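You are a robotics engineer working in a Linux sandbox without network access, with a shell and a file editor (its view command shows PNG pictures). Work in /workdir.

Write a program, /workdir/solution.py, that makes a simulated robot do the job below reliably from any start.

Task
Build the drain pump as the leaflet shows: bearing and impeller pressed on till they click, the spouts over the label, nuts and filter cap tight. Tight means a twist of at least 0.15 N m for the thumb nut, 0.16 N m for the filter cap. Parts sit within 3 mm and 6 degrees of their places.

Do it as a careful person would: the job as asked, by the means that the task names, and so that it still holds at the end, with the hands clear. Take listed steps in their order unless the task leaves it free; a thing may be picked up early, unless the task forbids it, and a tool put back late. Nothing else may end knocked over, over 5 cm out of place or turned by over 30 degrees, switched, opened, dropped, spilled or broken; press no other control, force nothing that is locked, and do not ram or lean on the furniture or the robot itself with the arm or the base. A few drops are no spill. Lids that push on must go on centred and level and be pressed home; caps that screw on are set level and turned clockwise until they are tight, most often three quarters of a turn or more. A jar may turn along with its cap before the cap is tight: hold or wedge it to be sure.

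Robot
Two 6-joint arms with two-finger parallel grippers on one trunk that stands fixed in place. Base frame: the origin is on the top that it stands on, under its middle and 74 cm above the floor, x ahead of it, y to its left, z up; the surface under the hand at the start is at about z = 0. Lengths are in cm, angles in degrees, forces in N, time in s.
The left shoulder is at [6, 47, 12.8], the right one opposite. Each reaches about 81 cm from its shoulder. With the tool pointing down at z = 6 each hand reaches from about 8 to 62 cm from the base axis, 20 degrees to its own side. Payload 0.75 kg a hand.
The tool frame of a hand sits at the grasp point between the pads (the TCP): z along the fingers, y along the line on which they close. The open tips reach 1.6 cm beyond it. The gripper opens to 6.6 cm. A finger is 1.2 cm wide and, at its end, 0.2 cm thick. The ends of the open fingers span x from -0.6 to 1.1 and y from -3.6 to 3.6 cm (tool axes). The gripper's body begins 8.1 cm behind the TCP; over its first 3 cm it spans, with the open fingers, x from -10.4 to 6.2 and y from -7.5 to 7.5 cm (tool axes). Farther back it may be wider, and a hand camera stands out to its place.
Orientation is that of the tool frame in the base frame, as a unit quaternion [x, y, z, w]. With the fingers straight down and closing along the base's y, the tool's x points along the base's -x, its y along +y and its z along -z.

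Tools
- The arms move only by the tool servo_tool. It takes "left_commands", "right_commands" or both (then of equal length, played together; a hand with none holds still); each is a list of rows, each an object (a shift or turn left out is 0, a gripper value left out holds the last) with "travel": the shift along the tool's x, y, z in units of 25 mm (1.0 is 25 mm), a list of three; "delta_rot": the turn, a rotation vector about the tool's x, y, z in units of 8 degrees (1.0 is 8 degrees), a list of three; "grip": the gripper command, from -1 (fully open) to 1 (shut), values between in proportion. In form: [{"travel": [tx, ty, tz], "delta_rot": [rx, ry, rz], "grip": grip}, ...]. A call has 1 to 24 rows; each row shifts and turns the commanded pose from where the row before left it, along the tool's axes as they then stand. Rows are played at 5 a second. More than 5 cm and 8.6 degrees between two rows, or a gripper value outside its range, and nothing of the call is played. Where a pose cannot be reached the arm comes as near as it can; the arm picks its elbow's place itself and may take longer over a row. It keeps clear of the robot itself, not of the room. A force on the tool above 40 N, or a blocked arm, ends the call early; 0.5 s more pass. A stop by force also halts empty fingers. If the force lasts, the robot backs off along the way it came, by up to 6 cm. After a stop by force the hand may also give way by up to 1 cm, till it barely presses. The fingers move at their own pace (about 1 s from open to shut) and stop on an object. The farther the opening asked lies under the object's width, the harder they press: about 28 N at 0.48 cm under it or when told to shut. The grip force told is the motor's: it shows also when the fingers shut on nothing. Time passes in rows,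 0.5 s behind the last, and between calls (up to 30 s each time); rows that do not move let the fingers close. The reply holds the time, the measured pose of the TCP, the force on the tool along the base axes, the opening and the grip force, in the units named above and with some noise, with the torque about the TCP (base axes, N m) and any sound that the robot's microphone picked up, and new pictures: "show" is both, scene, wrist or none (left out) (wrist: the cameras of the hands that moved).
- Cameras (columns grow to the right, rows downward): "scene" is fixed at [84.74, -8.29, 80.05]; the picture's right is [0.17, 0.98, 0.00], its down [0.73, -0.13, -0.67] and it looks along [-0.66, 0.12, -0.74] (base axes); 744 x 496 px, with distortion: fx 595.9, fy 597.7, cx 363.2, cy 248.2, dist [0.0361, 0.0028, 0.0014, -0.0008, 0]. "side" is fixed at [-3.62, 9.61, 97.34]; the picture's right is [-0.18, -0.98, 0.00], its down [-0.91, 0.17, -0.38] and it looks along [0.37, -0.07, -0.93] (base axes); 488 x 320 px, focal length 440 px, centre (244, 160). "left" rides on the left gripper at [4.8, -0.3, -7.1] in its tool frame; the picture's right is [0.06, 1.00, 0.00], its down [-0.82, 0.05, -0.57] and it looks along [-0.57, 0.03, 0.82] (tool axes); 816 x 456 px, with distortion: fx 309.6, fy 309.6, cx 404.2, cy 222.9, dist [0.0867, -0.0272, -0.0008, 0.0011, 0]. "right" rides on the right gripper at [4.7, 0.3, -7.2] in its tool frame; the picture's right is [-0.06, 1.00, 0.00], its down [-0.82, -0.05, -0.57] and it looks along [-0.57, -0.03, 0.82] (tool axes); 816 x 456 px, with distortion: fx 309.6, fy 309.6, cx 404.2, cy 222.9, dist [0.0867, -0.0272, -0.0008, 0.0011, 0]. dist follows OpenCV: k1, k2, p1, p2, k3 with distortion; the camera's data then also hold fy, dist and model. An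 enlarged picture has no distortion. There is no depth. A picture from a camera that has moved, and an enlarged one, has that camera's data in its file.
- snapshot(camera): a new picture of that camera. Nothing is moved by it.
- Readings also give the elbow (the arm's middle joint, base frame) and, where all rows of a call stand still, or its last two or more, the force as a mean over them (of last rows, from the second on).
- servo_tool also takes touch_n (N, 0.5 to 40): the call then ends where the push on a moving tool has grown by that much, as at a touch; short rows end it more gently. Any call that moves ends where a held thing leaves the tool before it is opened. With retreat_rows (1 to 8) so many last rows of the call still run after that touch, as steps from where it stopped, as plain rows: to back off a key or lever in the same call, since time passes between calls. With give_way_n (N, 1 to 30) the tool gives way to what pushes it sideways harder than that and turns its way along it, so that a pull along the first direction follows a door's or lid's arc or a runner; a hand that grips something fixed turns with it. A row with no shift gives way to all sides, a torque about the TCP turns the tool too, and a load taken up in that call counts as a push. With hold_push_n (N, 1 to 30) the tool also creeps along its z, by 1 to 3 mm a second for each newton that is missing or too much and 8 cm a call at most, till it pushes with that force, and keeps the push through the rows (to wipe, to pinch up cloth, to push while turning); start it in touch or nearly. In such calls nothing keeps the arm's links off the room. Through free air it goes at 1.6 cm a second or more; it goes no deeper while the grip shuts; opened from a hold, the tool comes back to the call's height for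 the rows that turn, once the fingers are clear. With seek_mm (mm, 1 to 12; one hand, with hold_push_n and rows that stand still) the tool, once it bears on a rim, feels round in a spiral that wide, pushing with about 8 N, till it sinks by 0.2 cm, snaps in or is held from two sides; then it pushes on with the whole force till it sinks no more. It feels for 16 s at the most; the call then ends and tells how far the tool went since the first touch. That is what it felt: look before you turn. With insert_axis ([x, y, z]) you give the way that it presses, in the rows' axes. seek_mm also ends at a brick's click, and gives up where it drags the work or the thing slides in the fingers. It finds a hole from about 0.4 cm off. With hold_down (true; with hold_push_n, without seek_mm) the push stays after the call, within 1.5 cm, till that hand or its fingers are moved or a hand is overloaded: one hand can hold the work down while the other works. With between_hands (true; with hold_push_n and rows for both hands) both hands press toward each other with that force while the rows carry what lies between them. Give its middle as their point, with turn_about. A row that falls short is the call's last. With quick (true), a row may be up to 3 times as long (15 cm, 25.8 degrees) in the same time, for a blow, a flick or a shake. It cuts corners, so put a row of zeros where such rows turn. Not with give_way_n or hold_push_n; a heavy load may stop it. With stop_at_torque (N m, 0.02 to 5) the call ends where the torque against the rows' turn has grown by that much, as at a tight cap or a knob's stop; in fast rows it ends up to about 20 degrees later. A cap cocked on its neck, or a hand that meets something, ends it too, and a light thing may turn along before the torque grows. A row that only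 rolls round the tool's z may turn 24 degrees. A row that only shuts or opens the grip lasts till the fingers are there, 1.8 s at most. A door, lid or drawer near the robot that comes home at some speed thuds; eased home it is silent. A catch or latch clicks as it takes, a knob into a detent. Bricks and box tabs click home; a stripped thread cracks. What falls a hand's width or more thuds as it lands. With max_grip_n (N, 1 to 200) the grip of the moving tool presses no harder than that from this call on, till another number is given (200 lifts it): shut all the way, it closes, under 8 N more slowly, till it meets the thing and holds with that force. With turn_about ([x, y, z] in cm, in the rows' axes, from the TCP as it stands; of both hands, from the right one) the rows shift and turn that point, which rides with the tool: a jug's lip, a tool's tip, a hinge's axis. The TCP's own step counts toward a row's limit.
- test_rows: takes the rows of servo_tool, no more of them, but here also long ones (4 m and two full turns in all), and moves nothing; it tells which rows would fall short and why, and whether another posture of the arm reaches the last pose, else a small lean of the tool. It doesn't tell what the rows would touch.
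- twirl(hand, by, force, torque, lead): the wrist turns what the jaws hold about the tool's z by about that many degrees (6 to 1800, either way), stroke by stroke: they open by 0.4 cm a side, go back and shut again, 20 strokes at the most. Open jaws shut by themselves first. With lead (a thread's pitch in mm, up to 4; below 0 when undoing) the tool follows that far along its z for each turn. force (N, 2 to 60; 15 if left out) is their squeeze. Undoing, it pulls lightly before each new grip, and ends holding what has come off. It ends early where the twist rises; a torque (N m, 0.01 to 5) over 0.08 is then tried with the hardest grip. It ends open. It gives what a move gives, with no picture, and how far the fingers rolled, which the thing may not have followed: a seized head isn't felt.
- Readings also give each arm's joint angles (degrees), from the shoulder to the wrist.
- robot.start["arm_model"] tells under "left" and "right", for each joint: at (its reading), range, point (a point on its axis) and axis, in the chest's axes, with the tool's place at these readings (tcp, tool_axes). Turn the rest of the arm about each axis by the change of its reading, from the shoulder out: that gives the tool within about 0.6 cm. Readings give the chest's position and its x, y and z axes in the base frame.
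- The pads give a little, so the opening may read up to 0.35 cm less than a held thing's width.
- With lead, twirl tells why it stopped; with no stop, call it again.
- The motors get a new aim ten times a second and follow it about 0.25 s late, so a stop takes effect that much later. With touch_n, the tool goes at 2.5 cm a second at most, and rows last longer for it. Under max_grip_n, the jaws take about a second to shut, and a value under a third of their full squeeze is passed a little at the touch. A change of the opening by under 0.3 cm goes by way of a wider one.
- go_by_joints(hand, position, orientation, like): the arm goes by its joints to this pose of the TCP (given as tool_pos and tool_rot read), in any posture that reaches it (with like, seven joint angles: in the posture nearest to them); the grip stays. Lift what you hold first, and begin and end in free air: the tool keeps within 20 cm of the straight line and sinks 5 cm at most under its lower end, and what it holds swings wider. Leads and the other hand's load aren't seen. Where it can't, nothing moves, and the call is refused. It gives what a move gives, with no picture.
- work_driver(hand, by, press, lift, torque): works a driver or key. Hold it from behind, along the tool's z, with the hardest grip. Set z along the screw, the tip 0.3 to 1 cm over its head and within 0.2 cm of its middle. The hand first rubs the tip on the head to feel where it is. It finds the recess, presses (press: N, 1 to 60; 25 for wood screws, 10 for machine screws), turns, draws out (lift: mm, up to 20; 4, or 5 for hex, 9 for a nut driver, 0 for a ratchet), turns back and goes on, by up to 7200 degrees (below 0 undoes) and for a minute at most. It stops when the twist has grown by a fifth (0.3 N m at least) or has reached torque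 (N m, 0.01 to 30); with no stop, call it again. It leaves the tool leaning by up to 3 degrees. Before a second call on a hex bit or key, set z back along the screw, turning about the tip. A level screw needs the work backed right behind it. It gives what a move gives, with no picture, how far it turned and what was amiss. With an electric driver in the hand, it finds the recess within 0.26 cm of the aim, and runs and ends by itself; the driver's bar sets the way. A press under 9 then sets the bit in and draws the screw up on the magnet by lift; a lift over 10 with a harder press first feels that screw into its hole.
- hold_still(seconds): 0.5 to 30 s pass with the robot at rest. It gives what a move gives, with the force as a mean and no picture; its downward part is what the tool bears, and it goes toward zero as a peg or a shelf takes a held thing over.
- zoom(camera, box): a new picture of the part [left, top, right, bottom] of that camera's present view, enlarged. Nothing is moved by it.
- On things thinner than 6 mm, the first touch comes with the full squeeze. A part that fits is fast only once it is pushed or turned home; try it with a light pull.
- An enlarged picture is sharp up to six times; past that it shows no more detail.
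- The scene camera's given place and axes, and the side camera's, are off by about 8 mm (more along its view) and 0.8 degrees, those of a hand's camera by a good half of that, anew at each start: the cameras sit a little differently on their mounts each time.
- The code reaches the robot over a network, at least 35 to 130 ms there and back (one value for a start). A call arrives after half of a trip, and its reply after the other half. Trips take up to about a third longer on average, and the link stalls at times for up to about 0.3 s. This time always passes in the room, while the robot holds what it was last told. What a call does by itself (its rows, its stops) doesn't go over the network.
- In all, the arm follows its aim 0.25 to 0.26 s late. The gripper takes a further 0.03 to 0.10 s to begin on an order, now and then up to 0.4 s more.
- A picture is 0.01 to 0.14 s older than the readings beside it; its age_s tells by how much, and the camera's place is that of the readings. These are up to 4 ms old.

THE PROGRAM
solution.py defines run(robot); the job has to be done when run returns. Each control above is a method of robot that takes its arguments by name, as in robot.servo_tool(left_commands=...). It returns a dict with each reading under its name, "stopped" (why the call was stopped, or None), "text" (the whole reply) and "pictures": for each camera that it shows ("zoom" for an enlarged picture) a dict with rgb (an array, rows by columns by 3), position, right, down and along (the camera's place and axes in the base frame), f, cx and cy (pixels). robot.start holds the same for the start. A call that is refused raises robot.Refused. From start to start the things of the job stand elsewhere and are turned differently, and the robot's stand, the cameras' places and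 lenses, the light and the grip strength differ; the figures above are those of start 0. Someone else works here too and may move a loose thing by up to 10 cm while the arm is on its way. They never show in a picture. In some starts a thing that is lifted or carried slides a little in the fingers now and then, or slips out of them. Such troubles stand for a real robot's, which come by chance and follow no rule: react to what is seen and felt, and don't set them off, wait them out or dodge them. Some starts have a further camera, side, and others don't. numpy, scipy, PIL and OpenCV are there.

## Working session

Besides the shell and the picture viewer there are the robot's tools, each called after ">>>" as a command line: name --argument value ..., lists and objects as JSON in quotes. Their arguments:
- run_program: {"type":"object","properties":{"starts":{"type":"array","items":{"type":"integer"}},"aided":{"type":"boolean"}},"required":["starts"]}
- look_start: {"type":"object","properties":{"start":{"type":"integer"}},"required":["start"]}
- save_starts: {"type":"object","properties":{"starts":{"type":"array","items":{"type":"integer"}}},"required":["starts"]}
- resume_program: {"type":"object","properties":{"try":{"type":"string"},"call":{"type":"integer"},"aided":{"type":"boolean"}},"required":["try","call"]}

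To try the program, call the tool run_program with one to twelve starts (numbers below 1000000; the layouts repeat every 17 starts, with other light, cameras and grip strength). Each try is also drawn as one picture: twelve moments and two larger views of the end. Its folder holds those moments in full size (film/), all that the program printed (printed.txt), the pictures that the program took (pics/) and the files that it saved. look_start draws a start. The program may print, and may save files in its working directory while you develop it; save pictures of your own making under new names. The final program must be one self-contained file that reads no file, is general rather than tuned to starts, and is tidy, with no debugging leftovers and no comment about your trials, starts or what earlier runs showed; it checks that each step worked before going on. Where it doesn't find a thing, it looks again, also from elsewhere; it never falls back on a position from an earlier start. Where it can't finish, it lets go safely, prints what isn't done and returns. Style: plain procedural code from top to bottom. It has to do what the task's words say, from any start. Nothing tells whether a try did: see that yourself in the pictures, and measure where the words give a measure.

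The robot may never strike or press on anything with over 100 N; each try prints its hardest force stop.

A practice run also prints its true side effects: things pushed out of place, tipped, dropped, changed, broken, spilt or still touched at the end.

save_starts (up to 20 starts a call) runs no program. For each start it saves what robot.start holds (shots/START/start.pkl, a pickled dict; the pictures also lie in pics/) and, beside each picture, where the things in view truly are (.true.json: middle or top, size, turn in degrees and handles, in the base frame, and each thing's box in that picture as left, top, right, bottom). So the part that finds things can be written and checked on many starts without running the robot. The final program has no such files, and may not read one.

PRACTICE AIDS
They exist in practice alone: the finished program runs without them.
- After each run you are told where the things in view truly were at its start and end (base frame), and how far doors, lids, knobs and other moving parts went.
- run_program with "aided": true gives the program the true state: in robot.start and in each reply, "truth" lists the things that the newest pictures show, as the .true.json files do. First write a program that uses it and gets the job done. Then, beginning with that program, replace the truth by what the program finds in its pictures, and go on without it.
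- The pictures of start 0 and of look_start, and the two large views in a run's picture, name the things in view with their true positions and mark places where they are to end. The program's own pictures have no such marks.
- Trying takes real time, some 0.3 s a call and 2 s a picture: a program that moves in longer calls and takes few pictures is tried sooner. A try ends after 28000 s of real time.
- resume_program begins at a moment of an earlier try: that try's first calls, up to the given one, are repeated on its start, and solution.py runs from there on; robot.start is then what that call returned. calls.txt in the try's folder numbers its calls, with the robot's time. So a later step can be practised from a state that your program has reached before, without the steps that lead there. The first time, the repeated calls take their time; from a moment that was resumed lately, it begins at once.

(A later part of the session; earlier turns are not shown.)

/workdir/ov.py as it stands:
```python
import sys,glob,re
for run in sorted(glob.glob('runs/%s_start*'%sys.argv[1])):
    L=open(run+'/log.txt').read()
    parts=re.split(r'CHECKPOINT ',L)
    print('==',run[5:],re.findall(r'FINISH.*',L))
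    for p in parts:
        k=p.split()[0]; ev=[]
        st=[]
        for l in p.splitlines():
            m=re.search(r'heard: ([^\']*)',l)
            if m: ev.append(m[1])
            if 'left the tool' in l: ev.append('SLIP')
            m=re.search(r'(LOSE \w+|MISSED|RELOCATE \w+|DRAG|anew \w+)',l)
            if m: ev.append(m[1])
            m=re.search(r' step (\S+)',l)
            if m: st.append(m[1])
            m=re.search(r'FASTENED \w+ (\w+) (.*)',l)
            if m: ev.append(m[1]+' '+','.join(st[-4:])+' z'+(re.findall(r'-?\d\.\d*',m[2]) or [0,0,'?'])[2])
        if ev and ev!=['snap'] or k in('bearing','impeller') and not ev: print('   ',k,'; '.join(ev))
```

```bash
cd /workdir && cat src/j_fit.py
```

```text
# ---------------------------------------------------------------- fitting parts to the pump

# The height of each part over the motor's foot where it first meets the pump, and where it comes to rest.
HEIGHTS = {'rotor': (4.59, 0.6), 'bearing': (6.8, 4.25), 'impeller': (6.8, 5.5), 'ring': (5.4, 4.59),
           'housing': (6.2, 4.56), 'nut': (9.3, 8.62), 'filter': (12.15, 8.05), 'cap': (12.15, 11.8)}
CLICKING = ('bearing', 'impeller')


def fitting_turn(arm, kind, site, hold):
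    """The strain and the turn about the site's axis with which the arm best fits a part that it holds so."""
    entry, seat = HEIGHTS[kind]
    place = pose_of(arm['job']['motor']) @ site
    points, blocks = obstacles(arm['job']), hand_blocks(min(GRIPS[kind]['width'] + 0.8, 6.6))
    options = []
    for spin in [0] if kind == 'housing' else ANY_TURN:
        low, high = (place @ shift(z=height) @ turn('z', spin) @ inverse(hold) for height in (seat + 0.35, entry + 1.2))
        options.append((strain(arm, low, blocks, points) if reaches(arm, high) else np.inf, spin))
    return min(options)


def clicked(job):
    return job['heard'].count('snap') > job['heard'].count('pop')


def press_home(arm, point, seat, clicks):
    """Pushes down toward a pose of the tool, ever harder while the click that is due isn't heard."""
    if height_over(arm, seat) > 0.3:
        move(arm, shift(z=-height_over(arm, seat)) @ tool_pose(arm), pace=0.6, rest=1)
    for beyond in (0.5, 0.6, 0.6) if clicks else (0.45,):
        if clicked(arm['job']) or reading(arm, 'force')[2] > 24 or height_over(arm, seat) < -0.35:
            break
        sink(arm, point, apply(tool_pose(arm), point)[2] - np.clip(height_over(arm, seat), 0, 0.4) - beyond)
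        tell(arm, 'pressed %.2f' % height_over(arm, seat))  # DEV


def skirt_neck(arm, goal):
    """On the way to a pose, carries a nut round the housing's open neck, from which it couldn't be got out again."""
    neck, start, end = (pose[:2, 3] for pose in (pose_of(arm['job']['motor']), tool_pose(arm), goal))
    nearest = start + np.clip((neck - start) @ unit(end - start), 0, np.linalg.norm(end - start)) * unit(end - start)
    if np.linalg.norm(nearest - neck) < 4:
        travel(arm, shift(*neck + 6.5 * unit(nearest - neck) - end, 2) @ goal)


def approach(arm, point, mouth):
    """Brings the held part down to just over the mouth, anew if it strays on the way; gives the mouth's height."""
    for _ in range(3):
        height = line_up(arm, point, mouth)
        if not still_holds(arm):
            break
        sink(arm, point, height + 0.1)
        tell(arm, 'neared %.2f' % height_over(arm, mouth))  # DEV
        if distance(tool_pose(arm) @ arm['hold'], mouth @ arm['hold']) < 0.22:
            break
    return height


def on_stud(arm, site):
    """Whether the held nut is on its stud, which it may have dragged along, rather than beside it."""
    motor = arm['job']['motor']
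    if distance(tool_pose(arm) @ arm['hold'], pose_of(motor) @ site) > 0.35:
        move_mark(motor, pose_of(motor), 0.5)
        look(arm, motor)
    return distance(tool_pose(arm) @ arm['hold'], pose_of(motor) @ site) < 0.45


def insert(arm, site):
    """Lowers the held part onto its site and presses it home; tells whether it went in."""
    job, kind = arm['job'], arm['held']['kind']
    motor, (entry, seat), misses = job['motor'], HEIGHTS[kind], 0
    inside = -0.55 if kind == 'ring' else -0.4
    for _ in range(11):
        find(job, [motor])
        cost, spin = fitting_turn(arm, kind, site, arm['hold'])
        if cost == np.inf or not arm['held'] or astray(job, 6):
            return False
        make_way(arm)
        above = pose_of(motor) @ site @ shift(z=entry + 2) @ turn('z', spin) @ inverse(arm['hold'])
        if kind == 'nut':
            skirt_neck(arm, above)
        if arm['held']:
            travel(arm, above)
        if not arm['held']:
            return False
        before, hold = pose_of(motor), arm['hold']
        look_at_held(arm)
        swayed = tilt(inverse(hold) @ arm['hold']) > 12
        if not look_afresh(arm, motor) or distance(pose_of(motor), before) > 1 or swayed:
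            continue
        aside = apply(turn('z', 137.5 * misses), (0.075 * np.sqrt(max(misses - 1, 0)), 0, 0))
        mouth = shift(*aside) @ pose_of(motor) @ site @ shift(z=entry) @ turn('z', spin) @ inverse(arm['hold'])
        point = arm['hold'][:3, 3]
        height = approach(arm, point, mouth)
        if not arm['held']:
            return False
        sink(arm, point, height - min(entry - seat + 0.1, 0.75))
        tell(arm, 'entered %.2f' % height_over(arm, mouth))  # DEV
        if kind not in ('cap', 'ring') and inside < height_over(arm, mouth) < -0.15:
            sink(arm, point, height - 0.75)
            tell(arm, 'again %.2f' % height_over(arm, mouth))  # DEV
        truth(job, kind, 'motor')  # DEV
        if kind not in ('cap', 'bearing') and height_over(arm, mouth) > inside and still_holds(arm):
            servo(arm, [{}] * 3, seek_mm=4, hold_push_n=5, insert_axis=(-read_pose(arm)[2, :3]).tolist())
            arm['lag'] = np.zeros(6)
            tell(arm, 'sought %.2f' % height_over(arm, mouth))  # DEV
        if not still_holds(arm):
            return False
        if kind == 'cap' or height_over(arm, mouth) < inside and (kind != 'nut' or on_stud(arm, site)):
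            press_home(arm, point, shift(z=seat - entry) @ mouth, kind in CLICKING)
            return True
        misses += 1
        move(arm, shift(z=1.5) @ tool_pose(arm), pace=1, rest=1)
    return False


def tamp(arm, part):
    """Presses a part on the shaft home with the fingertips."""
    top = pose_of(part) @ shift(z=part['model']['points'][:, 2].max())
    goal = shift(*top[:3, 3] - apply(tool_pose(arm), TIP)) @ tool_pose(arm)
    travel(arm, shift(z=3) @ goal, gap=GRIPS[part['kind']]['width'] - 1.3)
    thread_in(arm, TIP, shift(z=0.6) @ goal, goal)
    press_home(arm, TIP, goal, True)
    back_off(arm, 3.5)


def misfit(arm, part):
    """How a part sits on the pump, as its pose in its seat's frame; None if it can't be seen there."""
    job = arm['job']
    for attempt in range(2):
        if attempt or not located(job['motor']):
            find(job, [job['motor']])
            visit(job, points_of(part), arm)
        if look_afresh(arm, job['motor']) and (pose := look_at_fitted(arm, part)) is not None:
            return pose
    return None


def sits_right(kind, pose):
    return (np.hypot(*pose[:2, 3]) < 0.28 and pose[2, 3] < 0.28
            and tilt(pose) < (3 if kind in ('ring', 'housing', 'cap') else 6)
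            and (kind != 'housing' or abs(heading(pose[:3, 0])) < 4))


def leave_fitted(arm, part, site):
    """Lets go of a part on its seat, if it hasn't left the fingers there already; tells whether it sits right."""
    job, kind = arm['job'], part['kind']
    part['seat'], part['checked'] = site @ shift(z=HEIGHTS[kind][1]), True
    felt_home = bool(arm['held']) and (inverse(pose_of(part)) @ tool_pose(arm) @ arm['hold'])[2, 3] < 0.35
    if arm['held']:
        let_go(arm)
    pose = misfit(arm, part)
    for _ in range(2):
        on_shaft = felt_home if pose is None else np.hypot(*pose[:2, 3]) < 0.35 and tilt(pose) < 15
        if kind in CLICKING and on_shaft and not clicked(job):
            tamp(arm, part)
            pose = misfit(arm, part)
    log('MISFIT', kind, 'felt', felt_home, 'seen', None if pose is None else (pose[:3, 3], round(tilt(pose), 1))); truth(job, kind, 'motor')  # DEV
    # From above, the rim of the neck is easily taken for that of the filter, so the filter's depth goes by feel.
    if kind == 'filter' and felt_home and pose is not None and np.linalg.norm(pose[:3, 3]) < 1:
        return True
    if pose is None and not (clicked(job) if kind in CLICKING else felt_home and kind != 'nut'):
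        lose(part, tool_pose(arm)[:3, 3] if not located(part) else pose_of(part)[:3, 3])
    elif pose is not None and not sits_right(kind, pose):
        move_mark(part, pose_of(part) @ pose, 0.3)
    return part['seat'] is not None


def stands(part):
    """Whether a loose part stands level on the board; the tilt of a small one is measured less well."""
    return tilt(pose_of(part)) < min(10, 15 / girth(part)) and pose_of(part)[2, 3] < BOARD_TOP + 2


def plan_fit(job, kind, site):
    """The easiest way to take a part of this kind straight to the site, as (part, arm, grip, grasp), or None."""
    parts = [part for part in resting_parts(job) if part['kind'] == kind and part['seat'] is None and stands(part)]
    for leans in ([0], [-15, 15]):
        leans = job.get('leans', leans)  # DEV
        options = [(cost + fitting_turn(arm, kind, site, inverse(grasp))[0], part, arm, grip, grasp)
                   for part in parts for lean in leans
                   for cost, arm, grip, grasp in grasps(part, [lean], GRIPS[kind])[:12 if kind == 'housing' else 3]]
        best = min(options, key=lambda option: option[0], default=[np.inf])
        if best[0] < np.inf:
            return best[1:]
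    return None


def fit_part(job, kind, site):
    """Puts a part of this kind on a site of the pump; gives the part."""
    motor = job['motor']
    for _ in range(24):
        part = max((part for part in job['parts'] if part['kind'] == kind and part['seat'] is None), key=located)
        find(job, [motor, part])
        plan = plan_fit(job, kind, site)
        if astray(job, 2 if plan is None and stands(part) else 5):
            restore_pump(job)
            continue
        if plan is None:
            if not relocate(part, free_spots(part)):
                clear_round(part)
            continue
        part, arm, grip, grasp = plan
        log('FIT', kind, arm['name'], 'lean', 180 - tilt(grasp))  # DEV
        if not pick_up(part, arm, grip, grasp):
            continue
        job['heard'], place = [], pose_of(motor) @ site
        if not insert(arm, site) and still_holds(arm):
            set_down(arm, free_spots(part))
        elif (arm['held'] or distance(tool_pose(arm), place) < 2) and leave_fitted(arm, part, site):
            return part
    raise RuntimeError(f"the {kind} won't go on")


# ---------------------------------------------------------------- screwing the nuts and the cap down

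# The fingertips' height over the motor's foot, the opening between strokes, the thread's pitch,
# and the part's height and twist (N m) when it is tight.
THREADS = {'nut': {'tips': 8.8, 'opening': 2.8, 'pitch': 0.1, 'tight': 8.02, 'twist': 0.15},
           'cap': {'tips': 12.6, 'opening': 6.6, 'pitch': 0.3, 'tight': 10.9, 'twist': 0.16}}
SNUG_TWIST = 0.11
# With strokes of a quarter turn, each grip centres the part in the direction that the last one left free.
STROKE = 90


def rolls(angle, step=23.5, gap=None):
    count = int(np.ceil(abs(angle) / step))
    rows = [{'delta_rot': [0, 0, angle / count / 8]} for _ in range(count)]
    return rows if gap is None else [rows[0] | {'grip': grip_for(gap)}] + rows[1:]


def slide(offset):
    return [{'travel': (np.asarray(offset) / 2.5).tolist()}]


def screwing_pose(job, kind, site):
    """The arm that best turns a nut or the cap, and its tool's pose in the middle of a stroke."""
    place, options = pose_of(job['motor']) @ site @ shift(z=THREADS[kind]['tips'] + TIP[2]), []
    for arm in job['arms']:
        for spin in (90, 270) if kind == 'nut' else ANY_TURN:
            middle = place @ turn('z', spin) @ DOWN @ shift(x=-TIP[0] / 2)
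            ends = [middle @ shift(z=-2.5) @ turn('z', share * STROKE) for share in (-0.5, 0, 0.5)]
            cost = (sum(strain(arm, pose) for pose in ends) + distance(tool_pose(arm), ends[0]) / 30
                    + (max(stretch(arm, ends[0]) - 46, 0) / 3) ** 2)
            options.append((cost, arm, middle))
    cost, arm, middle = min(options, key=lambda option: option[0])
    if cost == np.inf:
        raise RuntimeError(f'no hand can turn the {kind}')
    return arm, middle


def is_tight(thread, twists):
    """Whether two or more of the twists felt have passed the one asked for, by more than their noise explains."""
    return np.clip(np.subtract(twists, thread['twist'] + 0.03), 0, 0.08).sum() > 0.1


def pressed_stroke(arm, thread, lead_in, press, idle, twists):
    """Turns on in short steps while pressing the pump down, and lists their twists; tells whether the grip held."""
    rows, turned, twist = lead_in + [{'grip': 1}, {}] + slide((0, 0, press)), 0, 0.0
    while turned < (64 if twist < SNUG_TWIST else 84):
        angle = 16 if twist < SNUG_TWIST else 6
        if servo(arm, rows + rolls(angle, 8))['stopped'] or reading(arm, 'finger_gap') < thread['opening'] - 1.3:
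            return False
        rows, turned, twist = [], turned + angle, reading(arm, 'wrist_torque')[2] - idle
        twists.append(twist)
        tell(arm, 'step %.2f' % twist)  # DEV
        if is_tight(thread, twists):
            return True
    servo(arm, 3 * slide((0, 0, -press / 3)) + [{}] + rolls(-turned, gap=thread['opening']))
    return True


def quick_stroke(thread, press):
    """The rows that turn a loose part on by one stroke and take the open fingers back."""
    forth, back = rolls(STROKE, gap=0), rolls(-STROKE, gap=thread['opening'])
    return forth[:2] + slide((0, 0, press)) + forth[2:] + 2 * slide((0, 0, -press / 2)) + back


def straddle(arm, part, middle):
    """Sets the open fingers round a nut or the cap, if that is still in its place; tells whether they got there."""
    travel(arm, shift(z=3) @ middle, gap=THREADS[part['kind']]['opening'] + 1)
    seen = look_at_fitted(arm, part, 0.3)
    if seen is None or np.hypot(*seen[:2, 3]) > 0.7:
        return False
    thread_in(arm, TIP, shift(z=1.3 if part['kind'] == 'nut' else 2.1) @ middle, middle)
    tell(arm, 'straddle %s' % apply(middle, TIP))  # DEV
    return height_over(arm, middle) < 0.9


def screw_down(arm, part, middle, rise):
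    """Turns a nut or the cap down by rise, in clockwise strokes about a tool's pose; tells whether it came tight."""
    thread, motor = THREADS[part['kind']], arm['job']['motor']
    slacken(arm)
    servo(arm, slide((0, 0, height_over(arm, middle))) + rolls(-STROKE / 2, gap=thread['opening']))
    loose, idle, twists, pressed, snug = 360 * rise / thread['pitch'], [], [], 0, 0
    while pressed < 12 and not is_tight(thread, twists):
        idle.append(-reading(arm, 'wrist_torque')[2])
        if pressed:
            move_mark(motor, shift(*(apply(tool_pose(arm), TIP / 2) - pose_of(part)[:3, 3])[:2]) @ pose_of(motor), 0.3)
        seen, height = look_at_fitted(arm, part, 0.3), height_over(arm, middle)
        if seen is None:
            return False
        aside = (inverse(tool_pose(arm)) @ pose_of(part) @ seen)[:2, 3] - TIP[:2] / 2
        offset = np.r_[aside, height - np.clip(height, -0.4, 0.1)]
        tell(arm, 'offset %s %.2f' % (offset, height)); watch_truth(arm, part['kind'], 'motor')  # DEV
        if np.abs(offset).max() > 0.9:
            return False
        stroke = quick_stroke(thread, 0.55 - np.clip(height, -0.5, 0.3))
        strokes = int(min(loose // STROKE, 2)) if pressed and not snug else 0
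        if strokes > 0:
            loose -= strokes * STROKE
            if servo(arm, slide(0.6 * offset) + stroke * strokes, stop_at_torque=0.05)['stopped']:
                return False
        else:
            press = min(1.0 + 0.15 * snug, 1.6) - np.clip(height, -0.5, 0.3)
            if not pressed_stroke(arm, thread, slide(0.6 * offset), press, np.median(idle), twists):
                return False
            loose, pressed, snug = loose - 64, pressed + 1, (snug + 1) * (twists[-1] > SNUG_TWIST)
    return is_tight(thread, twists)


def fasten(job, kind, site):
    """Sets a nut or the cap on its thread and screws it down until it is tight and seen to be home."""
    part = None
    for _ in range(12):
        if part is None or part['seat'] is None:
            part, unseen = fit_part(job, kind, site), 0
            part['seat'], rise = site @ shift(z=THREADS[kind]['tight']), HEIGHTS[kind][1] - THREADS[kind]['tight']
        find(job, [job['motor']])
        arm, middle = screwing_pose(job, kind, site)
        make_way(arm)
        tight = straddle(arm, part, middle) and screw_down(arm, part, middle, rise)
        let_go(arm, 4)
        pose = misfit(arm, part)
        log('FASTENED', kind, tight, None if pose is None else (pose[:3, 3], round(tilt(pose), 1))); watch_truth(arm, kind, 'motor')  # DEV
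        if tight and (pose is None or sits_right(kind, pose)):
            return
        rise, unseen = (0.0, unseen + 1) if pose is None else (pose[2, 3] - 0.06, 0)
        if unseen == 3:
            lose(part, tool_pose(arm)[:3, 3])
    raise RuntimeError(f"the {kind} won't come tight")
```

```bash
cd /workdir && timeout 400 python mock.py 3 2>&1 | tail -4; cp -r src src_033
```

```text
The pump is built.
3  calls 499 t 705 cpu 20 visits 10 reloc ['filter', 'motor'] drags 0 hits {('motor', None): (6, 142, -0.1), ('housing', 'nut'): (4, 377, -0.2)}
```

>>> run_program --starts '[106,112,113,114,115,116,117,118,119,120]'

```text
start 106: the program ran to its end; ended at 1058 s after 600 calls; force stops 0; side effects: none; picture: runs/034_start106/film.png
truly, at the start (base frame, cm): pump motor middle [40.1, 14.1, 5.6], turned -101.0 degrees; magnet rotor middle [30.2, 45.9, 4.0], turned 87.0 degrees; seal ring middle [32.7, 26.5, 2.0], turned -88.0 degrees; pump housing middle [38.5, -7.9, 4.7], turned -19.0 degrees; fluff filter middle [21.2, 44.8, 3.5], turned -138.0 degrees; brass bearing middle [36.8, 33.4, 1.5], turned 2.0 degrees; impeller middle [17.1, 19.5, 1.7], turned -68.0 degrees; thumb nut middle [21.0, 12.5, 1.7], turned 5.0 degrees; thumb nut middle [27.4, -24.6, 1.7], turned -151.0 degrees; thumb nut middle [20.0, 1.0, 1.7], turned 73.0 degrees; filter cap middle [35.5, -30.9, 2.9], turned -110.0 degrees; drain pump kit board middle [41.9, 8.4, 0.9], turned -88.0 degrees; leaflet middle [59.0, 9.1, 14.2], turned -88.0 degrees
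truly, at the end (base frame, cm): pump motor middle [25.4, -0.8, 5.6], turned -115.0 degrees; magnet rotor middle [24.4, -0.3, 4.6], turned 23.0 degrees; seal ring middle [24.4, -0.3, 5.8], turned -137.0 degrees; pump housing middle [24.4, -0.2, 9.3], turned -116.0 degrees; fluff filter middle [24.4, -0.3, 11.5], turned 110.0 degrees; brass bearing middle [24.4, -0.3, 5.8], turned -95.0 degrees; impeller middle [24.4, -0.3, 7.2], turned -125.0 degrees; thumb nut middle [19.8, -3.5, 9.7], turned -105.0 degrees; thumb nut middle [24.0, 5.2, 9.7], turned -172.0 degrees; thumb nut middle [29.5, -2.7, 9.7], turned -2.0 degrees; filter cap middle [24.5, -0.3, 13.8], turned -63.0 degrees; drain pump kit board middle [42.0, 8.4, 0.9], turned -88.0 degrees
The pump is built.

start 112: the program ran to its end; ended at 997 s after 577 calls; force stops 0; side effects: none; picture: runs/034_start112/film.png
truly, at the start (base frame, cm): pump motor middle [18.9, -22.5, 5.6], turned -43.0 degrees; magnet rotor middle [43.7, -4.1, 4.0], turned 3.0 degrees; seal ring middle [32.2, 14.1, 2.0], turned -90.0 degrees; pump housing middle [38.6, -18.8, 4.7], turned 90.0 degrees; fluff filter middle [37.9, 33.6, 3.5], turned -115.0 degrees; brass bearing middle [34.3, 25.0, 1.5], turned -30.0 degrees; impeller middle [24.1, 13.3, 1.7], turned -48.0 degrees; thumb nut middle [16.3, -2.5, 1.7], turned 94.0 degrees; thumb nut middle [23.6, -10.9, 1.7], turned 109.0 degrees; thumb nut middle [36.6, -30.3, 1.7], turned 130.0 degrees; filter cap middle [26.9, -39.8, 2.9], turned -125.0 degrees; drain pump kit board middle [40.6, -4.5, 0.9], turned -90.0 degrees; leaflet middle [57.6, -4.6, 14.2], turned -90.0 degrees
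truly, at the end (base frame, cm): pump motor middle [26.2, 0.1, 5.6], turned -93.0 degrees; magnet rotor middle [25.1, 0.2, 4.6], turned -66.0 degrees; seal ring middle [25.2, 0.3, 5.8], turned -93.0 degrees; pump housing middle [25.1, 0.3, 9.3], turned -93.0 degrees; fluff filter middle [25.2, 0.3, 11.5], turned 87.0 degrees; brass bearing middle [25.1, 0.2, 5.8], turned -78.0 degrees; impeller middle [25.1, 0.2, 7.2], turned -47.0 degrees; thumb nut middle [22.6, 5.2, 9.7], turned 83.0 degrees; thumb nut middle [30.7, -0.1, 9.7], turned -35.0 degrees; thumb nut middle [22.1, -4.5, 9.7], turned 128.0 degrees; filter cap middle [25.2, 0.3, 13.8], turned -84.0 degrees
The pump is built.

start 113: the program ran to its end; ended at 1003 s after 574 calls; force stops 0; side effects: none; picture: runs/034_start113/film.png
truly, at the start (base frame, cm): pump motor middle [30.2, 5.3, 5.6], turned -17.0 degrees; magnet rotor middle [16.1, 24.9, 4.0], turned 22.0 degrees; seal ring middle [33.5, 19.9, 2.0], turned -90.0 degrees; pump housing middle [35.2, -38.0, 4.7], turned -86.0 degrees; fluff filter middle [43.3, 19.5, 3.5], turned -10.0 degrees; brass bearing middle [16.7, -0.4, 1.5], turned 28.0 degrees; impeller middle [36.4, 39.2, 1.7], turned 167.0 degrees; thumb nut middle [34.1, -6.8, 1.7], turned 9.0 degrees; thumb nut middle [42.1, -27.4, 1.7], turned 175.0 degrees; thumb nut middle [39.8, -8.6, 1.7], turned -60.0 degrees; filter cap middle [16.1, -25.8, 2.9], turned 115.0 degrees; drain pump kit board middle [41.9, 1.3, 0.9], turned -90.0 degrees; leaflet middle [59.0, 1.2, 14.2], turned -90.0 degrees
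truly, at the end (base frame, cm): pump motor middle [24.0, -0.1, 5.6], turned 2.0 degrees; magnet rotor middle [24.1, -1.2, 4.6], turned 9.0 degrees; seal ring middle [24.0, -1.2, 5.8], turned -133.0 degrees; pump housing middle [24.0, -1.2, 9.3], turned 3.0 degrees; fluff filter middle [24.0, -1.1, 11.5], turned -57.0 degrees; brass bearing middle [24.1, -1.2, 5.8], turned 68.0 degrees; impeller middle [24.1, -1.2, 7.2], turned 137.0 degrees; thumb nut middle [19.3, -4.2, 9.7], turned 15.0 degrees; thumb nut middle [23.8, 4.4, 9.7], turned -145.0 degrees; thumb nut middle [29.0, -3.8, 9.7], turned -132.0 degrees; filter cap middle [24.0, -1.1, 13.8], turned 107.0 degrees
The pump is built.

start 114: the program ran to its end; ended at 1037 s after 627 calls; force stops 0; side effects: none; picture: runs/034_start114/film.png
truly, at the start (base frame, cm): pump motor middle [36.3, -6.4, 5.6], turned -92.0 degrees; magnet rotor middle [44.5, 12.7, 4.0], turned -66.0 degrees; seal ring middle [34.4, 12.2, 2.0], turned -92.0 degrees; pump housing middle [17.7, -11.6, 4.7], turned -87.0 degrees; fluff filter middle [19.5, 14.3, 3.5], turned 38.0 degrees; brass bearing middle [46.2, 1.9, 1.5], turned 142.0 degrees; impeller middle [24.4, 26.1, 1.7], turned 163.0 degrees; thumb nut middle [18.4, -31.4, 1.7], turned -95.0 degrees; thumb nut middle [40.6, -17.0, 1.7], turned -14.0 degrees; thumb nut middle [25.8, -1.5, 1.7], turned -70.0 degrees; filter cap middle [31.1, -20.4, 2.9], turned -167.0 degrees; drain pump kit board middle [42.2, -6.6, 0.9], turned -92.0 degrees; leaflet middle [59.3, -7.2, 14.2], turned -92.0 degrees
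truly, at the end (base frame, cm): pump motor middle [24.8, 0.1, 5.6], turned -118.0 degrees; magnet rotor middle [23.8, 0.6, 4.6], turned -94.0 degrees; seal ring middle [23.9, 0.6, 5.8], turned -111.0 degrees; pump housing middle [23.8, 0.7, 9.3], turned -118.0 degrees; fluff filter middle [23.9, 0.7, 11.5], turned 108.0 degrees; brass bearing middle [23.8, 0.6, 5.8], turned 124.0 degrees; impeller middle [23.8, 0.6, 7.2], turned 137.0 degrees; thumb nut middle [19.1, -2.4, 9.7], turned -114.0 degrees; thumb nut middle [23.6, 6.2, 9.7], turned -10.0 degrees; thumb nut middle [28.8, -2.0, 9.7], turned -127.0 degrees; filter cap middle [23.9, 0.6, 13.8], turned -142.0 degrees; drain pump kit board middle [42.2, -6.6, 0.9], turned -92.0 degrees
The pump is built.

start 115: the program ran to its end; ended at 1114 s after 652 calls; force stops 0; side effects: none; picture: runs/034_start115/film.png
truly, at the start (base frame, cm): pump motor middle [36.8, 1.4, 5.6], turned 150.0 degrees; magnet rotor middle [31.9, -10.1, 4.0], turned 60.0 degrees; seal ring middle [34.1, 15.0, 2.0], turned -92.0 degrees; pump housing middle [41.0, -25.2, 4.7], turned 1.0 degrees; fluff filter middle [11.6, 4.6, 1.9], turned -96.0 degrees; brass bearing middle [17.2, 22.7, 1.5], turned 26.0 degrees; impeller middle [15.8, 10.9, 1.7], turned 75.0 degrees; thumb nut middle [25.0, -1.2, 1.7], turned 147.0 degrees; thumb nut middle [22.6, -9.4, 1.7], turned -170.0 degrees; thumb nut middle [16.4, -18.8, 1.7], turned 8.0 degrees; filter cap middle [25.4, -35.7, 2.9], turned -28.0 degrees; drain pump kit board middle [42.0, -3.7, 0.9], turned -92.0 degrees; leaflet middle [59.1, -4.3, 14.2], turned -92.0 degrees
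truly, at the end (base frame, cm): pump motor middle [25.4, 1.2, 5.6], turned 141.0 degrees; magnet rotor middle [26.1, 2.0, 4.6], turned 88.0 degrees; seal ring middle [26.1, 2.0, 5.8], turned -169.0 degrees; pump housing middle [26.1, 2.0, 9.3], turned 141.0 degrees; fluff filter middle [26.2, 1.9, 11.5], turned -38.0 degrees; brass bearing middle [26.1, 2.0, 5.8], turned 63.0 degrees; impeller middle [26.1, 2.0, 7.2], turned 51.0 degrees; thumb nut middle [22.5, -2.3, 9.7], turned 158.0 degrees; thumb nut middle [24.1, 7.3, 9.7], turned -163.0 degrees; thumb nut middle [31.6, 1.1, 9.7], turned -70.0 degrees; filter cap middle [26.1, 1.9, 13.8], turned 1.0 degrees
The pump is built.

start 116: the program ran to its end; ended at 1106 s after 613 calls; force stops 0; side effects: none; picture: runs/034_start116/film.png
truly, at the start (base frame, cm): pump motor middle [16.1, 1.0, 5.6], turned 78.0 degrees; magnet rotor middle [24.5, 24.2, 4.0], turned 96.0 degrees; seal ring middle [34.9, 17.3, 2.0], turned -90.0 degrees; pump housing middle [14.8, -21.6, 4.5], turned 168.0 degrees; fluff filter middle [14.7, 15.7, 3.0], turned -121.0 degrees; brass bearing middle [44.3, 6.2, 1.5], turned 35.0 degrees; impeller middle [45.3, 30.0, 1.7], turned -99.0 degrees; thumb nut middle [45.7, 11.3, 1.7], turned 27.0 degrees; thumb nut middle [38.1, -12.2, 1.7], turned -68.0 degrees; thumb nut middle [36.8, -33.9, 1.7], turned 6.0 degrees; filter cap middle [30.6, 0.9, 2.9], turned 136.0 degrees; drain pump kit board middle [43.4, -1.2, 0.9], turned -90.0 degrees; leaflet middle [60.5, -1.3, 14.2], turned -90.0 degrees
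truly, at the end (base frame, cm): pump motor middle [25.3, 1.9, 5.6], turned 21.0 degrees; magnet rotor middle [25.7, 0.9, 4.6], turned 32.0 degrees; seal ring middle [25.8, 0.9, 5.8], turned -114.0 degrees; pump housing middle [25.8, 0.9, 9.3], turned 21.0 degrees; fluff filter middle [25.7, 1.0, 11.5], turned -85.0 degrees; brass bearing middle [25.7, 0.9, 5.8], turned 32.0 degrees; impeller middle [25.7, 0.9, 7.2], turned -145.0 degrees; thumb nut middle [23.7, 6.1, 9.7], turned -18.0 degrees; thumb nut middle [31.2, 0.0, 9.7], turned -135.0 degrees; thumb nut middle [22.2, -3.4, 9.7], turned 0.0 degrees; filter cap middle [25.7, 1.0, 13.8], turned 122.0 degrees
The pump is built.

start 117: the program ran to its end; ended at 1057 s after 618 calls; force stops 0; side effects: none; picture: runs/034_start117/film.png
truly, at the start (base frame, cm): pump motor middle [32.0, -4.0, 5.6], turned -121.0 degrees; magnet rotor middle [29.8, 11.0, 4.0], turned 16.0 degrees; seal ring middle [34.3, 16.9, 2.0], turned -90.0 degrees; pump housing middle [38.5, -22.1, 4.7], turned -90.0 degrees; fluff filter middle [23.5, 23.0, 3.5], turned 163.0 degrees; brass bearing middle [17.1, 4.7, 1.5], turned -63.0 degrees; impeller middle [20.4, -6.2, 1.7], turned -97.0 degrees; thumb nut middle [18.6, 12.4, 1.7], turned 46.0 degrees; thumb nut middle [17.8, -13.9, 1.7], turned 8.0 degrees; thumb nut middle [17.0, -27.6, 1.7], turned 117.0 degrees; filter cap middle [36.4, -36.5, 2.9], turned 51.0 degrees; drain pump kit board middle [42.9, -1.6, 0.9], turned -90.0 degrees; leaflet middle [60.0, -1.5, 14.2], turned -90.0 degrees
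truly, at the end (base frame, cm): pump motor middle [28.7, -1.2, 5.6], turned -135.0 degrees; magnet rotor middle [27.9, -0.5, 4.6], turned -13.0 degrees; seal ring middle [28.0, -0.4, 5.8], turned -149.0 degrees; pump housing middle [27.9, -0.4, 9.3], turned -136.0 degrees; fluff filter middle [28.1, -0.5, 11.5], turned 89.0 degrees; brass bearing middle [27.9, -0.4, 5.8], turned 175.0 degrees; impeller middle [27.9, -0.5, 7.2], turned -88.0 degrees; thumb nut middle [29.4, 5.0, 9.7], turned -42.0 degrees; thumb nut middle [31.9, -4.4, 9.7], turned -112.0 degrees; thumb nut middle [22.5, -1.9, 9.7], turned 64.0 degrees; filter cap middle [28.0, -0.5, 13.8], turned 79.0 degrees
The pump is built.

start 118: the program ran to its end; ended at 1043 s after 623 calls; force stops 0; side effects: none; picture: runs/034_start118/film.png
truly, at the start (base frame, cm): pump motor middle [17.2, 2.1, 5.7], turned -90.0 degrees; magnet rotor middle [42.7, 1.3, 4.0], turned -82.0 degrees; seal ring middle [35.3, 17.6, 2.0], turned -90.0 degrees; pump housing middle [43.2, -29.0, 4.7], turned 174.0 degrees; fluff filter middle [35.8, 2.4, 3.5], turned 152.0 degrees; brass bearing middle [28.8, -6.7, 1.5], turned 37.0 degrees; impeller middle [43.6, 13.1, 1.7], turned -175.0 degrees; thumb nut middle [29.7, -35.6, 1.7], turned -153.0 degrees; thumb nut middle [37.8, -9.7, 1.7], turned -35.0 degrees; thumb nut middle [26.7, -11.7, 1.7], turned -46.0 degrees; filter cap middle [18.5, -29.7, 2.9], turned 133.0 degrees; drain pump kit board middle [43.8, -0.9, 0.9], turned -90.0 degrees; leaflet middle [60.9, -0.9, 14.2], turned -90.0 degrees
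truly, at the end (base frame, cm): pump motor middle [24.6, 3.0, 5.6], turned 10.0 degrees; magnet rotor middle [24.8, 1.9, 4.6], turned -109.0 degrees; seal ring middle [24.8, 1.9, 5.8], turned -118.0 degrees; pump housing middle [24.8, 1.8, 9.3], turned 10.0 degrees; fluff filter middle [24.8, 1.9, 11.5], turned 115.0 degrees; brass bearing middle [24.8, 1.9, 5.8], turned -91.0 degrees; impeller middle [24.8, 1.9, 7.2], turned 130.0 degrees; thumb nut middle [23.8, 7.4, 9.7], turned -99.0 degrees; thumb nut middle [20.5, -1.7, 9.7], turned -36.0 degrees; thumb nut middle [30.1, 0.0, 9.7], turned 33.0 degrees; filter cap middle [24.8, 1.9, 13.8], turned 139.0 degrees
The pump is built.

start 119: the program ran to its end; ended at 1146 s after 677 calls; force stops 0; side effects: none; picture: runs/034_start119/film.png
truly, at the start (base frame, cm): pump motor middle [27.2, 5.6, 5.6], turned 97.0 degrees; magnet rotor middle [27.6, 18.1, 4.0], turned -60.0 degrees; seal ring middle [34.3, 19.2, 2.0], turned -89.0 degrees; pump housing middle [40.6, -14.3, 4.7], turned -84.0 degrees; fluff filter middle [16.7, 34.2, 3.5], turned 163.0 degrees; brass bearing middle [34.7, 26.0, 1.5], turned 25.0 degrees; impeller middle [41.0, 19.5, 1.7], turned 29.0 degrees; thumb nut middle [22.3, -32.2, 1.7], turned 97.0 degrees; thumb nut middle [37.9, -3.1, 1.7], turned 132.0 degrees; thumb nut middle [16.9, -24.1, 1.7], turned 46.0 degrees; filter cap middle [24.1, -7.9, 2.9], turned -147.0 degrees; drain pump kit board middle [43.1, 0.8, 0.9], turned -89.0 degrees; leaflet middle [60.2, 1.1, 14.2], turned -89.0 degrees
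truly, at the end (base frame, cm): pump motor middle [25.4, 1.6, 5.6], turned 118.0 degrees; magnet rotor middle [26.4, 2.1, 4.6], turned -119.0 degrees; seal ring middle [26.4, 2.1, 5.8], turned 163.0 degrees; pump housing middle [26.4, 2.1, 9.3], turned 118.0 degrees; fluff filter middle [26.4, 2.0, 11.5], turned 118.0 degrees; brass bearing middle [26.3, 2.1, 5.8], turned 1.0 degrees; impeller middle [26.4, 2.1, 7.2], turned -32.0 degrees; thumb nut middle [26.5, 7.7, 9.7], turned 84.0 degrees; thumb nut middle [31.1, -0.8, 9.7], turned 57.0 degrees; thumb nut middle [21.4, -0.6, 9.7], turned -9.0 degrees; filter cap middle [26.3, 2.1, 13.8], turned -118.0 degrees
The pump is built.

start 120: the program ran to its end; ended at 994 s after 567 calls; force stops 0; side effects: none; picture: runs/034_start120/film.png
truly, at the start (base frame, cm): pump motor middle [38.3, 6.5, 5.6], turned 145.0 degrees; magnet rotor middle [16.1, -1.7, 4.0], turned 35.0 degrees; seal ring middle [32.4, 21.6, 2.0], turned -89.0 degrees; pump housing middle [41.6, -28.7, 4.7], turned -73.0 degrees; fluff filter middle [40.3, 19.7, 3.5], turned -120.0 degrees; brass bearing middle [24.3, 11.4, 1.5], turned -61.0 degrees; impeller middle [25.2, 40.2, 1.7], turned -139.0 degrees; thumb nut middle [14.9, -17.4, 1.7], turned 71.0 degrees; thumb nut middle [18.5, 3.7, 1.7], turned -100.0 degrees; thumb nut middle [38.2, -8.7, 1.7], turned -124.0 degrees; filter cap middle [24.4, -32.3, 2.9], turned -105.0 degrees; drain pump kit board middle [41.2, 3.2, 0.9], turned -89.0 degrees; leaflet middle [58.3, 3.6, 14.2], turned -89.0 degrees
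truly, at the end (base frame, cm): pump motor middle [25.9, -1.1, 5.6], turned -120.0 degrees; magnet rotor middle [24.9, -0.5, 4.6], turned 21.0 degrees; seal ring middle [24.9, -0.6, 5.8], turned -126.0 degrees; pump housing middle [24.9, -0.5, 9.3], turned -120.0 degrees; fluff filter middle [24.8, -0.6, 11.5], turned -75.0 degrees; brass bearing middle [24.9, -0.5, 5.8], turned -83.0 degrees; impeller middle [24.9, -0.5, 7.2], turned 134.0 degrees; thumb nut middle [20.1, -3.4, 9.7], turned 27.0 degrees; thumb nut middle [24.9, 5.1, 9.7], turned -145.0 degrees; thumb nut middle [29.8, -3.3, 9.7], turned 161.0 degrees; filter cap middle [24.9, -0.5, 13.8], turned -81.0 degrees
The pump is built.
```

```bash
cd /workdir && python ov.py 034 | cut -c1-260 | head -70; grep "fingers s=" runs/034_start106/log.txt; grep -h "FASTENED\|FINISH" runs/034_*/log.txt | cut -c1-150
```

```text
== 034_start106 ['FINISH [] MB 361 real 2178 cpu 168']
    [3 anew motor; anew filter; anew cap
    motor RELOCATE nut; RELOCATE motor
    nut True 0.12,0.17,0.24,0.33 z0.01
    nut True 0.05,0.09,0.21,0.28 z0.18
    nut True 0.00,0.08,0.29,0.38 z0.1
    filter MISSED
    cap True 0.02,0.17,0.22,0.27 z-0.01
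== 034_start112 ['FINISH [] MB 293 real 2066 cpu 86']
    motor RELOCATE nut; RELOCATE motor
    nut True 0.05,0.08,0.22,0.28 z0.
    nut True 0.08,0.19,0.26,0.21 z0.05
    nut True 0.19,0.19,0.24,0.28 z0.03
    cap False 0.07,0.00,0.02,0.05 z0.29; True 0.05,0.19,0.26,0.33 z-0.05
== 034_start113 ['FINISH [] MB 333 real 2074 cpu 101']
    motor RELOCATE bearing; RELOCATE motor
    nut True 0.11,0.08,0.21,0.31 z0.03
    nut True 0.10,0.17,0.28,0.32 z-0.01
    nut True 0.07,0.11,0.24,0.34 z-0.
    filter LOSE filter
    cap True 0.05,0.21,0.31,0.61 z-0.07
== 034_start114 ['FINISH [] MB 279 real 2156 cpu 83']
    motor RELOCATE nut; RELOCATE motor
    ring RELOCATE ring
    nut True 0.22,0.24,0.13,0.21 z0.06
    nut True 0.15,0.19,0.27,0.30 z0.05; True 0.13,0.18,0.23,0.36 z0.03
    nut True 0.17,0.17,0.24,0.30 z0.05
    cap True 0.04,0.07,0.24,0.36 z-0.05
== 034_start115 ['FINISH [] MB 293 real 2219 cpu 93']
    motor RELOCATE nut; RELOCATE nut; RELOCATE motor
    nut True 0.13,0.16,0.23,0.29 z-0.
    nut LOSE nut; True 0.18,0.15,0.05,0.36 z0.01; True 0.05,0.36,0.27,0.31 z0.02
    nut True 0.04,0.10,0.23,0.29 z0.01
    filter RELOCATE filter
    cap True 0.03,0.13,0.25,0.28 z-0.06
== 034_start116 ['FINISH [] MB 358 real 2284 cpu 201']
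    motor RELOCATE cap; RELOCATE motor
    housing RELOCATE housing
    nut True 0.04,0.04,0.20,0.28 z0.02
    nut True 0.06,0.10,0.28,0.30 z0.03
    nut True 0.06,0.12,0.21,0.25 z0.04
    filter RELOCATE filter
    cap True 0.09,0.10,0.22,0.29 z-0.05
== 034_start117 ['FINISH [] MB 316 real 2231 cpu 98']
    [3 anew cap; anew cap
    motor RELOCATE impeller; RELOCATE motor
    bearing LOSE bearing; snap
    nut True 0.05,0.04,0.25,0.21 z0.04
    nut True 0.05,0.21,0.22,0.27 z-0.02
    nut True 0.13,0.06,0.25,0.30 z0.03
    cap True 0.16,0.20,0.31,0.32 z-0.04
== 034_start118 ['FINISH [] MB 307 real 2164 cpu 84']
    motor RELOCATE motor
    nut True 0.10,0.10,0.22,0.26 z0.02
    nut True 0.08,0.18,0.24,0.28 z0.02
    nut SLIP; LOSE nut; RELOCATE nut; RELOCATE nut; True 0.19,0.10,0.05,0.27 z0.04
    cap True 0.12,0.16,0.26,0.30 z-0.05
== 034_start119 ['FINISH [] MB 353 real 2346 cpu 111']
    motor RELOCATE cap; RELOCATE motor
    bearing LOSE bearing; snap
    ring RELOCATE ring
    nut True 0.09,0.02,0.26,0.31 z0.02
    nut True 0.02,0.15,0.25,0.24 z0.04
    nut True 0.14,0.15,0.20,0.20 z0.05; False 0.14,0.15,0.20,0.20 z0.1; True 0.20,0.10,0.14,0.32 z0.04
    cap True 0.05,0.08,0.29,0.30 z-0.05
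== 034_start120 ['FINISH [] MB 267 real 2131 cpu 70']
    motor RELOCATE nut; RELOCATE motor
    nut True 0.16,0.20,0.29,0.35 z0.04
    nut True 0.12,0.18,0.24,0.24 z0.06
    nut True 0.11,0.16,0.21,0.27 z0.03
[3 3s]  #001 fingers s=0.96 p=0.79 n=151 [35.81 40.03 18.34] tilt 159.4
[5 4s]  #002 fingers s=0.91 p=0.71 n=133 [35.98 39.97 18.68] tilt 159.6
[8 9s]  #003 fingers s=0.87 p=0.75 n=152 [ 36.27 -40.36  16.55] tilt 159.3
[10 10s]  #004 fingers s=0.90 p=0.74 n=136 [ 35.91 -40.24  18.67] tilt 159.6
[339 541s] FASTENED nut True (array([-0.07, -0.03,  0.01]), np.float64(0.6))
[425 716s] FASTENED nut True (array([-0.02, -0.02,  0.18]), np.float64(0.6))
[514 899s] FASTENED nut True (array([-0.08,  0.08,  0.1 ]), np.float64(0.7))
[599 1053s] FASTENED cap True (array([-0.02, -0.01, -0.01]), np.float64(0.1))
[600 1058s] FINISH [] MB 361 real 2178 cpu 168
[293 445s] FASTENED nut True (array([0.01, 0.05, 0.  ]), np.float64(0.6))
[377 619s] FASTENED nut True (array([-0.07, -0.02,  0.05]), np.float64(0.5))
[461 801s] FASTENED nut True (array([ 0.04, -0.06,  0.03]), np.float64(0.7))
[537 934s] FASTENED cap False (array([0.  , 0.05, 0.29]), np.float64(0.5))
[576 992s] FASTENED cap True (array([-0.01,  0.01, -0.05]), np.float64(0.3))
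[577 997s] FINISH [] MB 293 real 2066 cpu 86
[313 471s] FASTENED nut True (array([ 0.01, -0.03,  0.03]), np.float64(0.4))
[396 642s] FASTENED nut True (array([ 0.02, -0.  , -0.01]), np.float64(0.3))
[481 811s] FASTENED nut True (array([-0.04,  0.01, -0.  ]), np.float64(0.5))
[573 998s] FASTENED cap True (array([-0.05,  0.05, -0.07]), np.float64(0.3))
[574 1003s] FINISH [] MB 333 real 2074 cpu 101
[343 518s] FASTENED nut True (array([0.14, 0.03, 0.06]), np.float64(0.5))
[431 688s] FASTENED nut True (array([-0.43,  0.03,  0.05]), np.float64(0.3))
[451 710s] FASTENED nut True (array([ 0.03, -0.02,  0.03]), np.float64(0.2))
[545 887s] FASTENED nut True (array([0.  , 0.05, 0.05]), np.float64(0.4))
[626 1032s] FASTENED cap True (array([-0.01, -0.02, -0.05]), np.float64(0.2))
[627 1037s] FINISH [] MB 279 real 2156 cpu 83
[350 533s] FASTENED nut True (array([ 0.03,  0.04, -0.  ]), np.float64(0.5))
[450 726s] FASTENED nut True (array([ 0.5 , -0.01,  0.01]), np.float64(0.7))
[465 744s] FASTENED nut True (array([0.06, 0.02, 0.02]), np.float64(0.8))
[542 911s] FASTENED nut True (array([-0.03, -0.04,  0.01]), np.float64(0.5))
[651 1108s] FASTENED cap True (array([-0.03,  0.05, -0.06]), np.float64(0.4))
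[652 1114s] FINISH [] MB 293 real 2219 cpu 93
[351 581s] FASTENED nut True (array([-0.06,  0.08,  0.02]), np.float64(0.5))
[431 757s] FASTENED nut True (array([-0.02, -0.01,  0.03]), np.float64(0.4))
[514 932s] FASTENED nut True (array([0.09, 0.01, 0.04]), np.float64(0.8))
[612 1099s] FASTENED cap True (array([ 0.04,  0.03, -0.05]), np.float64(0.5))
[613 1106s] FINISH [] MB 358 real 2284 cpu 201
[342 523s] FASTENED nut True (array([0.21, 0.05, 0.04]), np.float64(0.7))
[427 699s] FASTENED nut True (array([-0.02,  0.03, -0.02]), np.float64(0.2))
[513 878s] FASTENED nut True (array([-0.02,  0.  ,  0.03]), np.float64(0.4))
[617 1050s] FASTENED cap True (array([-0.03, -0.  , -0.04]), np.float64(0.1))
[618 1057s] FINISH [] MB 316 real 2231 cpu 98
[297 438s] FASTENED nut True (array([-0.  ,  0.05,  0.02]), np.float64(0.3))
[389 623s] FASTENED nut True (array([-0.03, -0.02,  0.02]), np.float64(0.5))
[532 876s] FASTENED nut True (array([ 0.05, -0.04,  0.04]), np.float64(0.4))
[622 1038s] FASTENED cap True (array([ 0.01,  0.  , -0.05]), np.float64(0.5))
[623 1043s] FINISH [] MB 307 real 2164 cpu 84
[388 596s] FASTENED nut True (array([-0.  ,  0.03,  0.02]), np.float64(0.4))
[479 776s] FASTENED nut True (array([-0.01, -0.06,  0.04]), np.float64(0.2))
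[566 952s] FASTENED nut True (array([ 1.21, -0.09,  0.05]), np.float64(0.5))
[574 959s] FASTENED nut False (array([-0.01,  0.03,  0.1 ]), np.float64(0.7))
[591 980s] FASTENED nut True (array([0.01, 0.01, 0.04]), np.float64(0.4))
[676 1141s] FASTENED cap True (array([-0.01,  0.  , -0.05]), np.float64(0.1))
[677 1146s] FINISH [] MB 353 real 2346 cpu 111
[296 482s] FASTENED nut True (array([-0.02,  0.06,  0.04]), np.float64(0.3))
[383 656s] FASTENED nut True (array([ 0.  , -0.06,  0.06]), np.float64(0.5))
[470 830s] FASTENED nut True (array([-0.  ,  0.03,  0.03]), np.float64(0.3))
[566 989s] FASTENED cap True (array([ 0.01,  0.01, -0.06]), np.float64(0.4))
[567 994s] FINISH [] MB 267 real 2131 cpu 70
```

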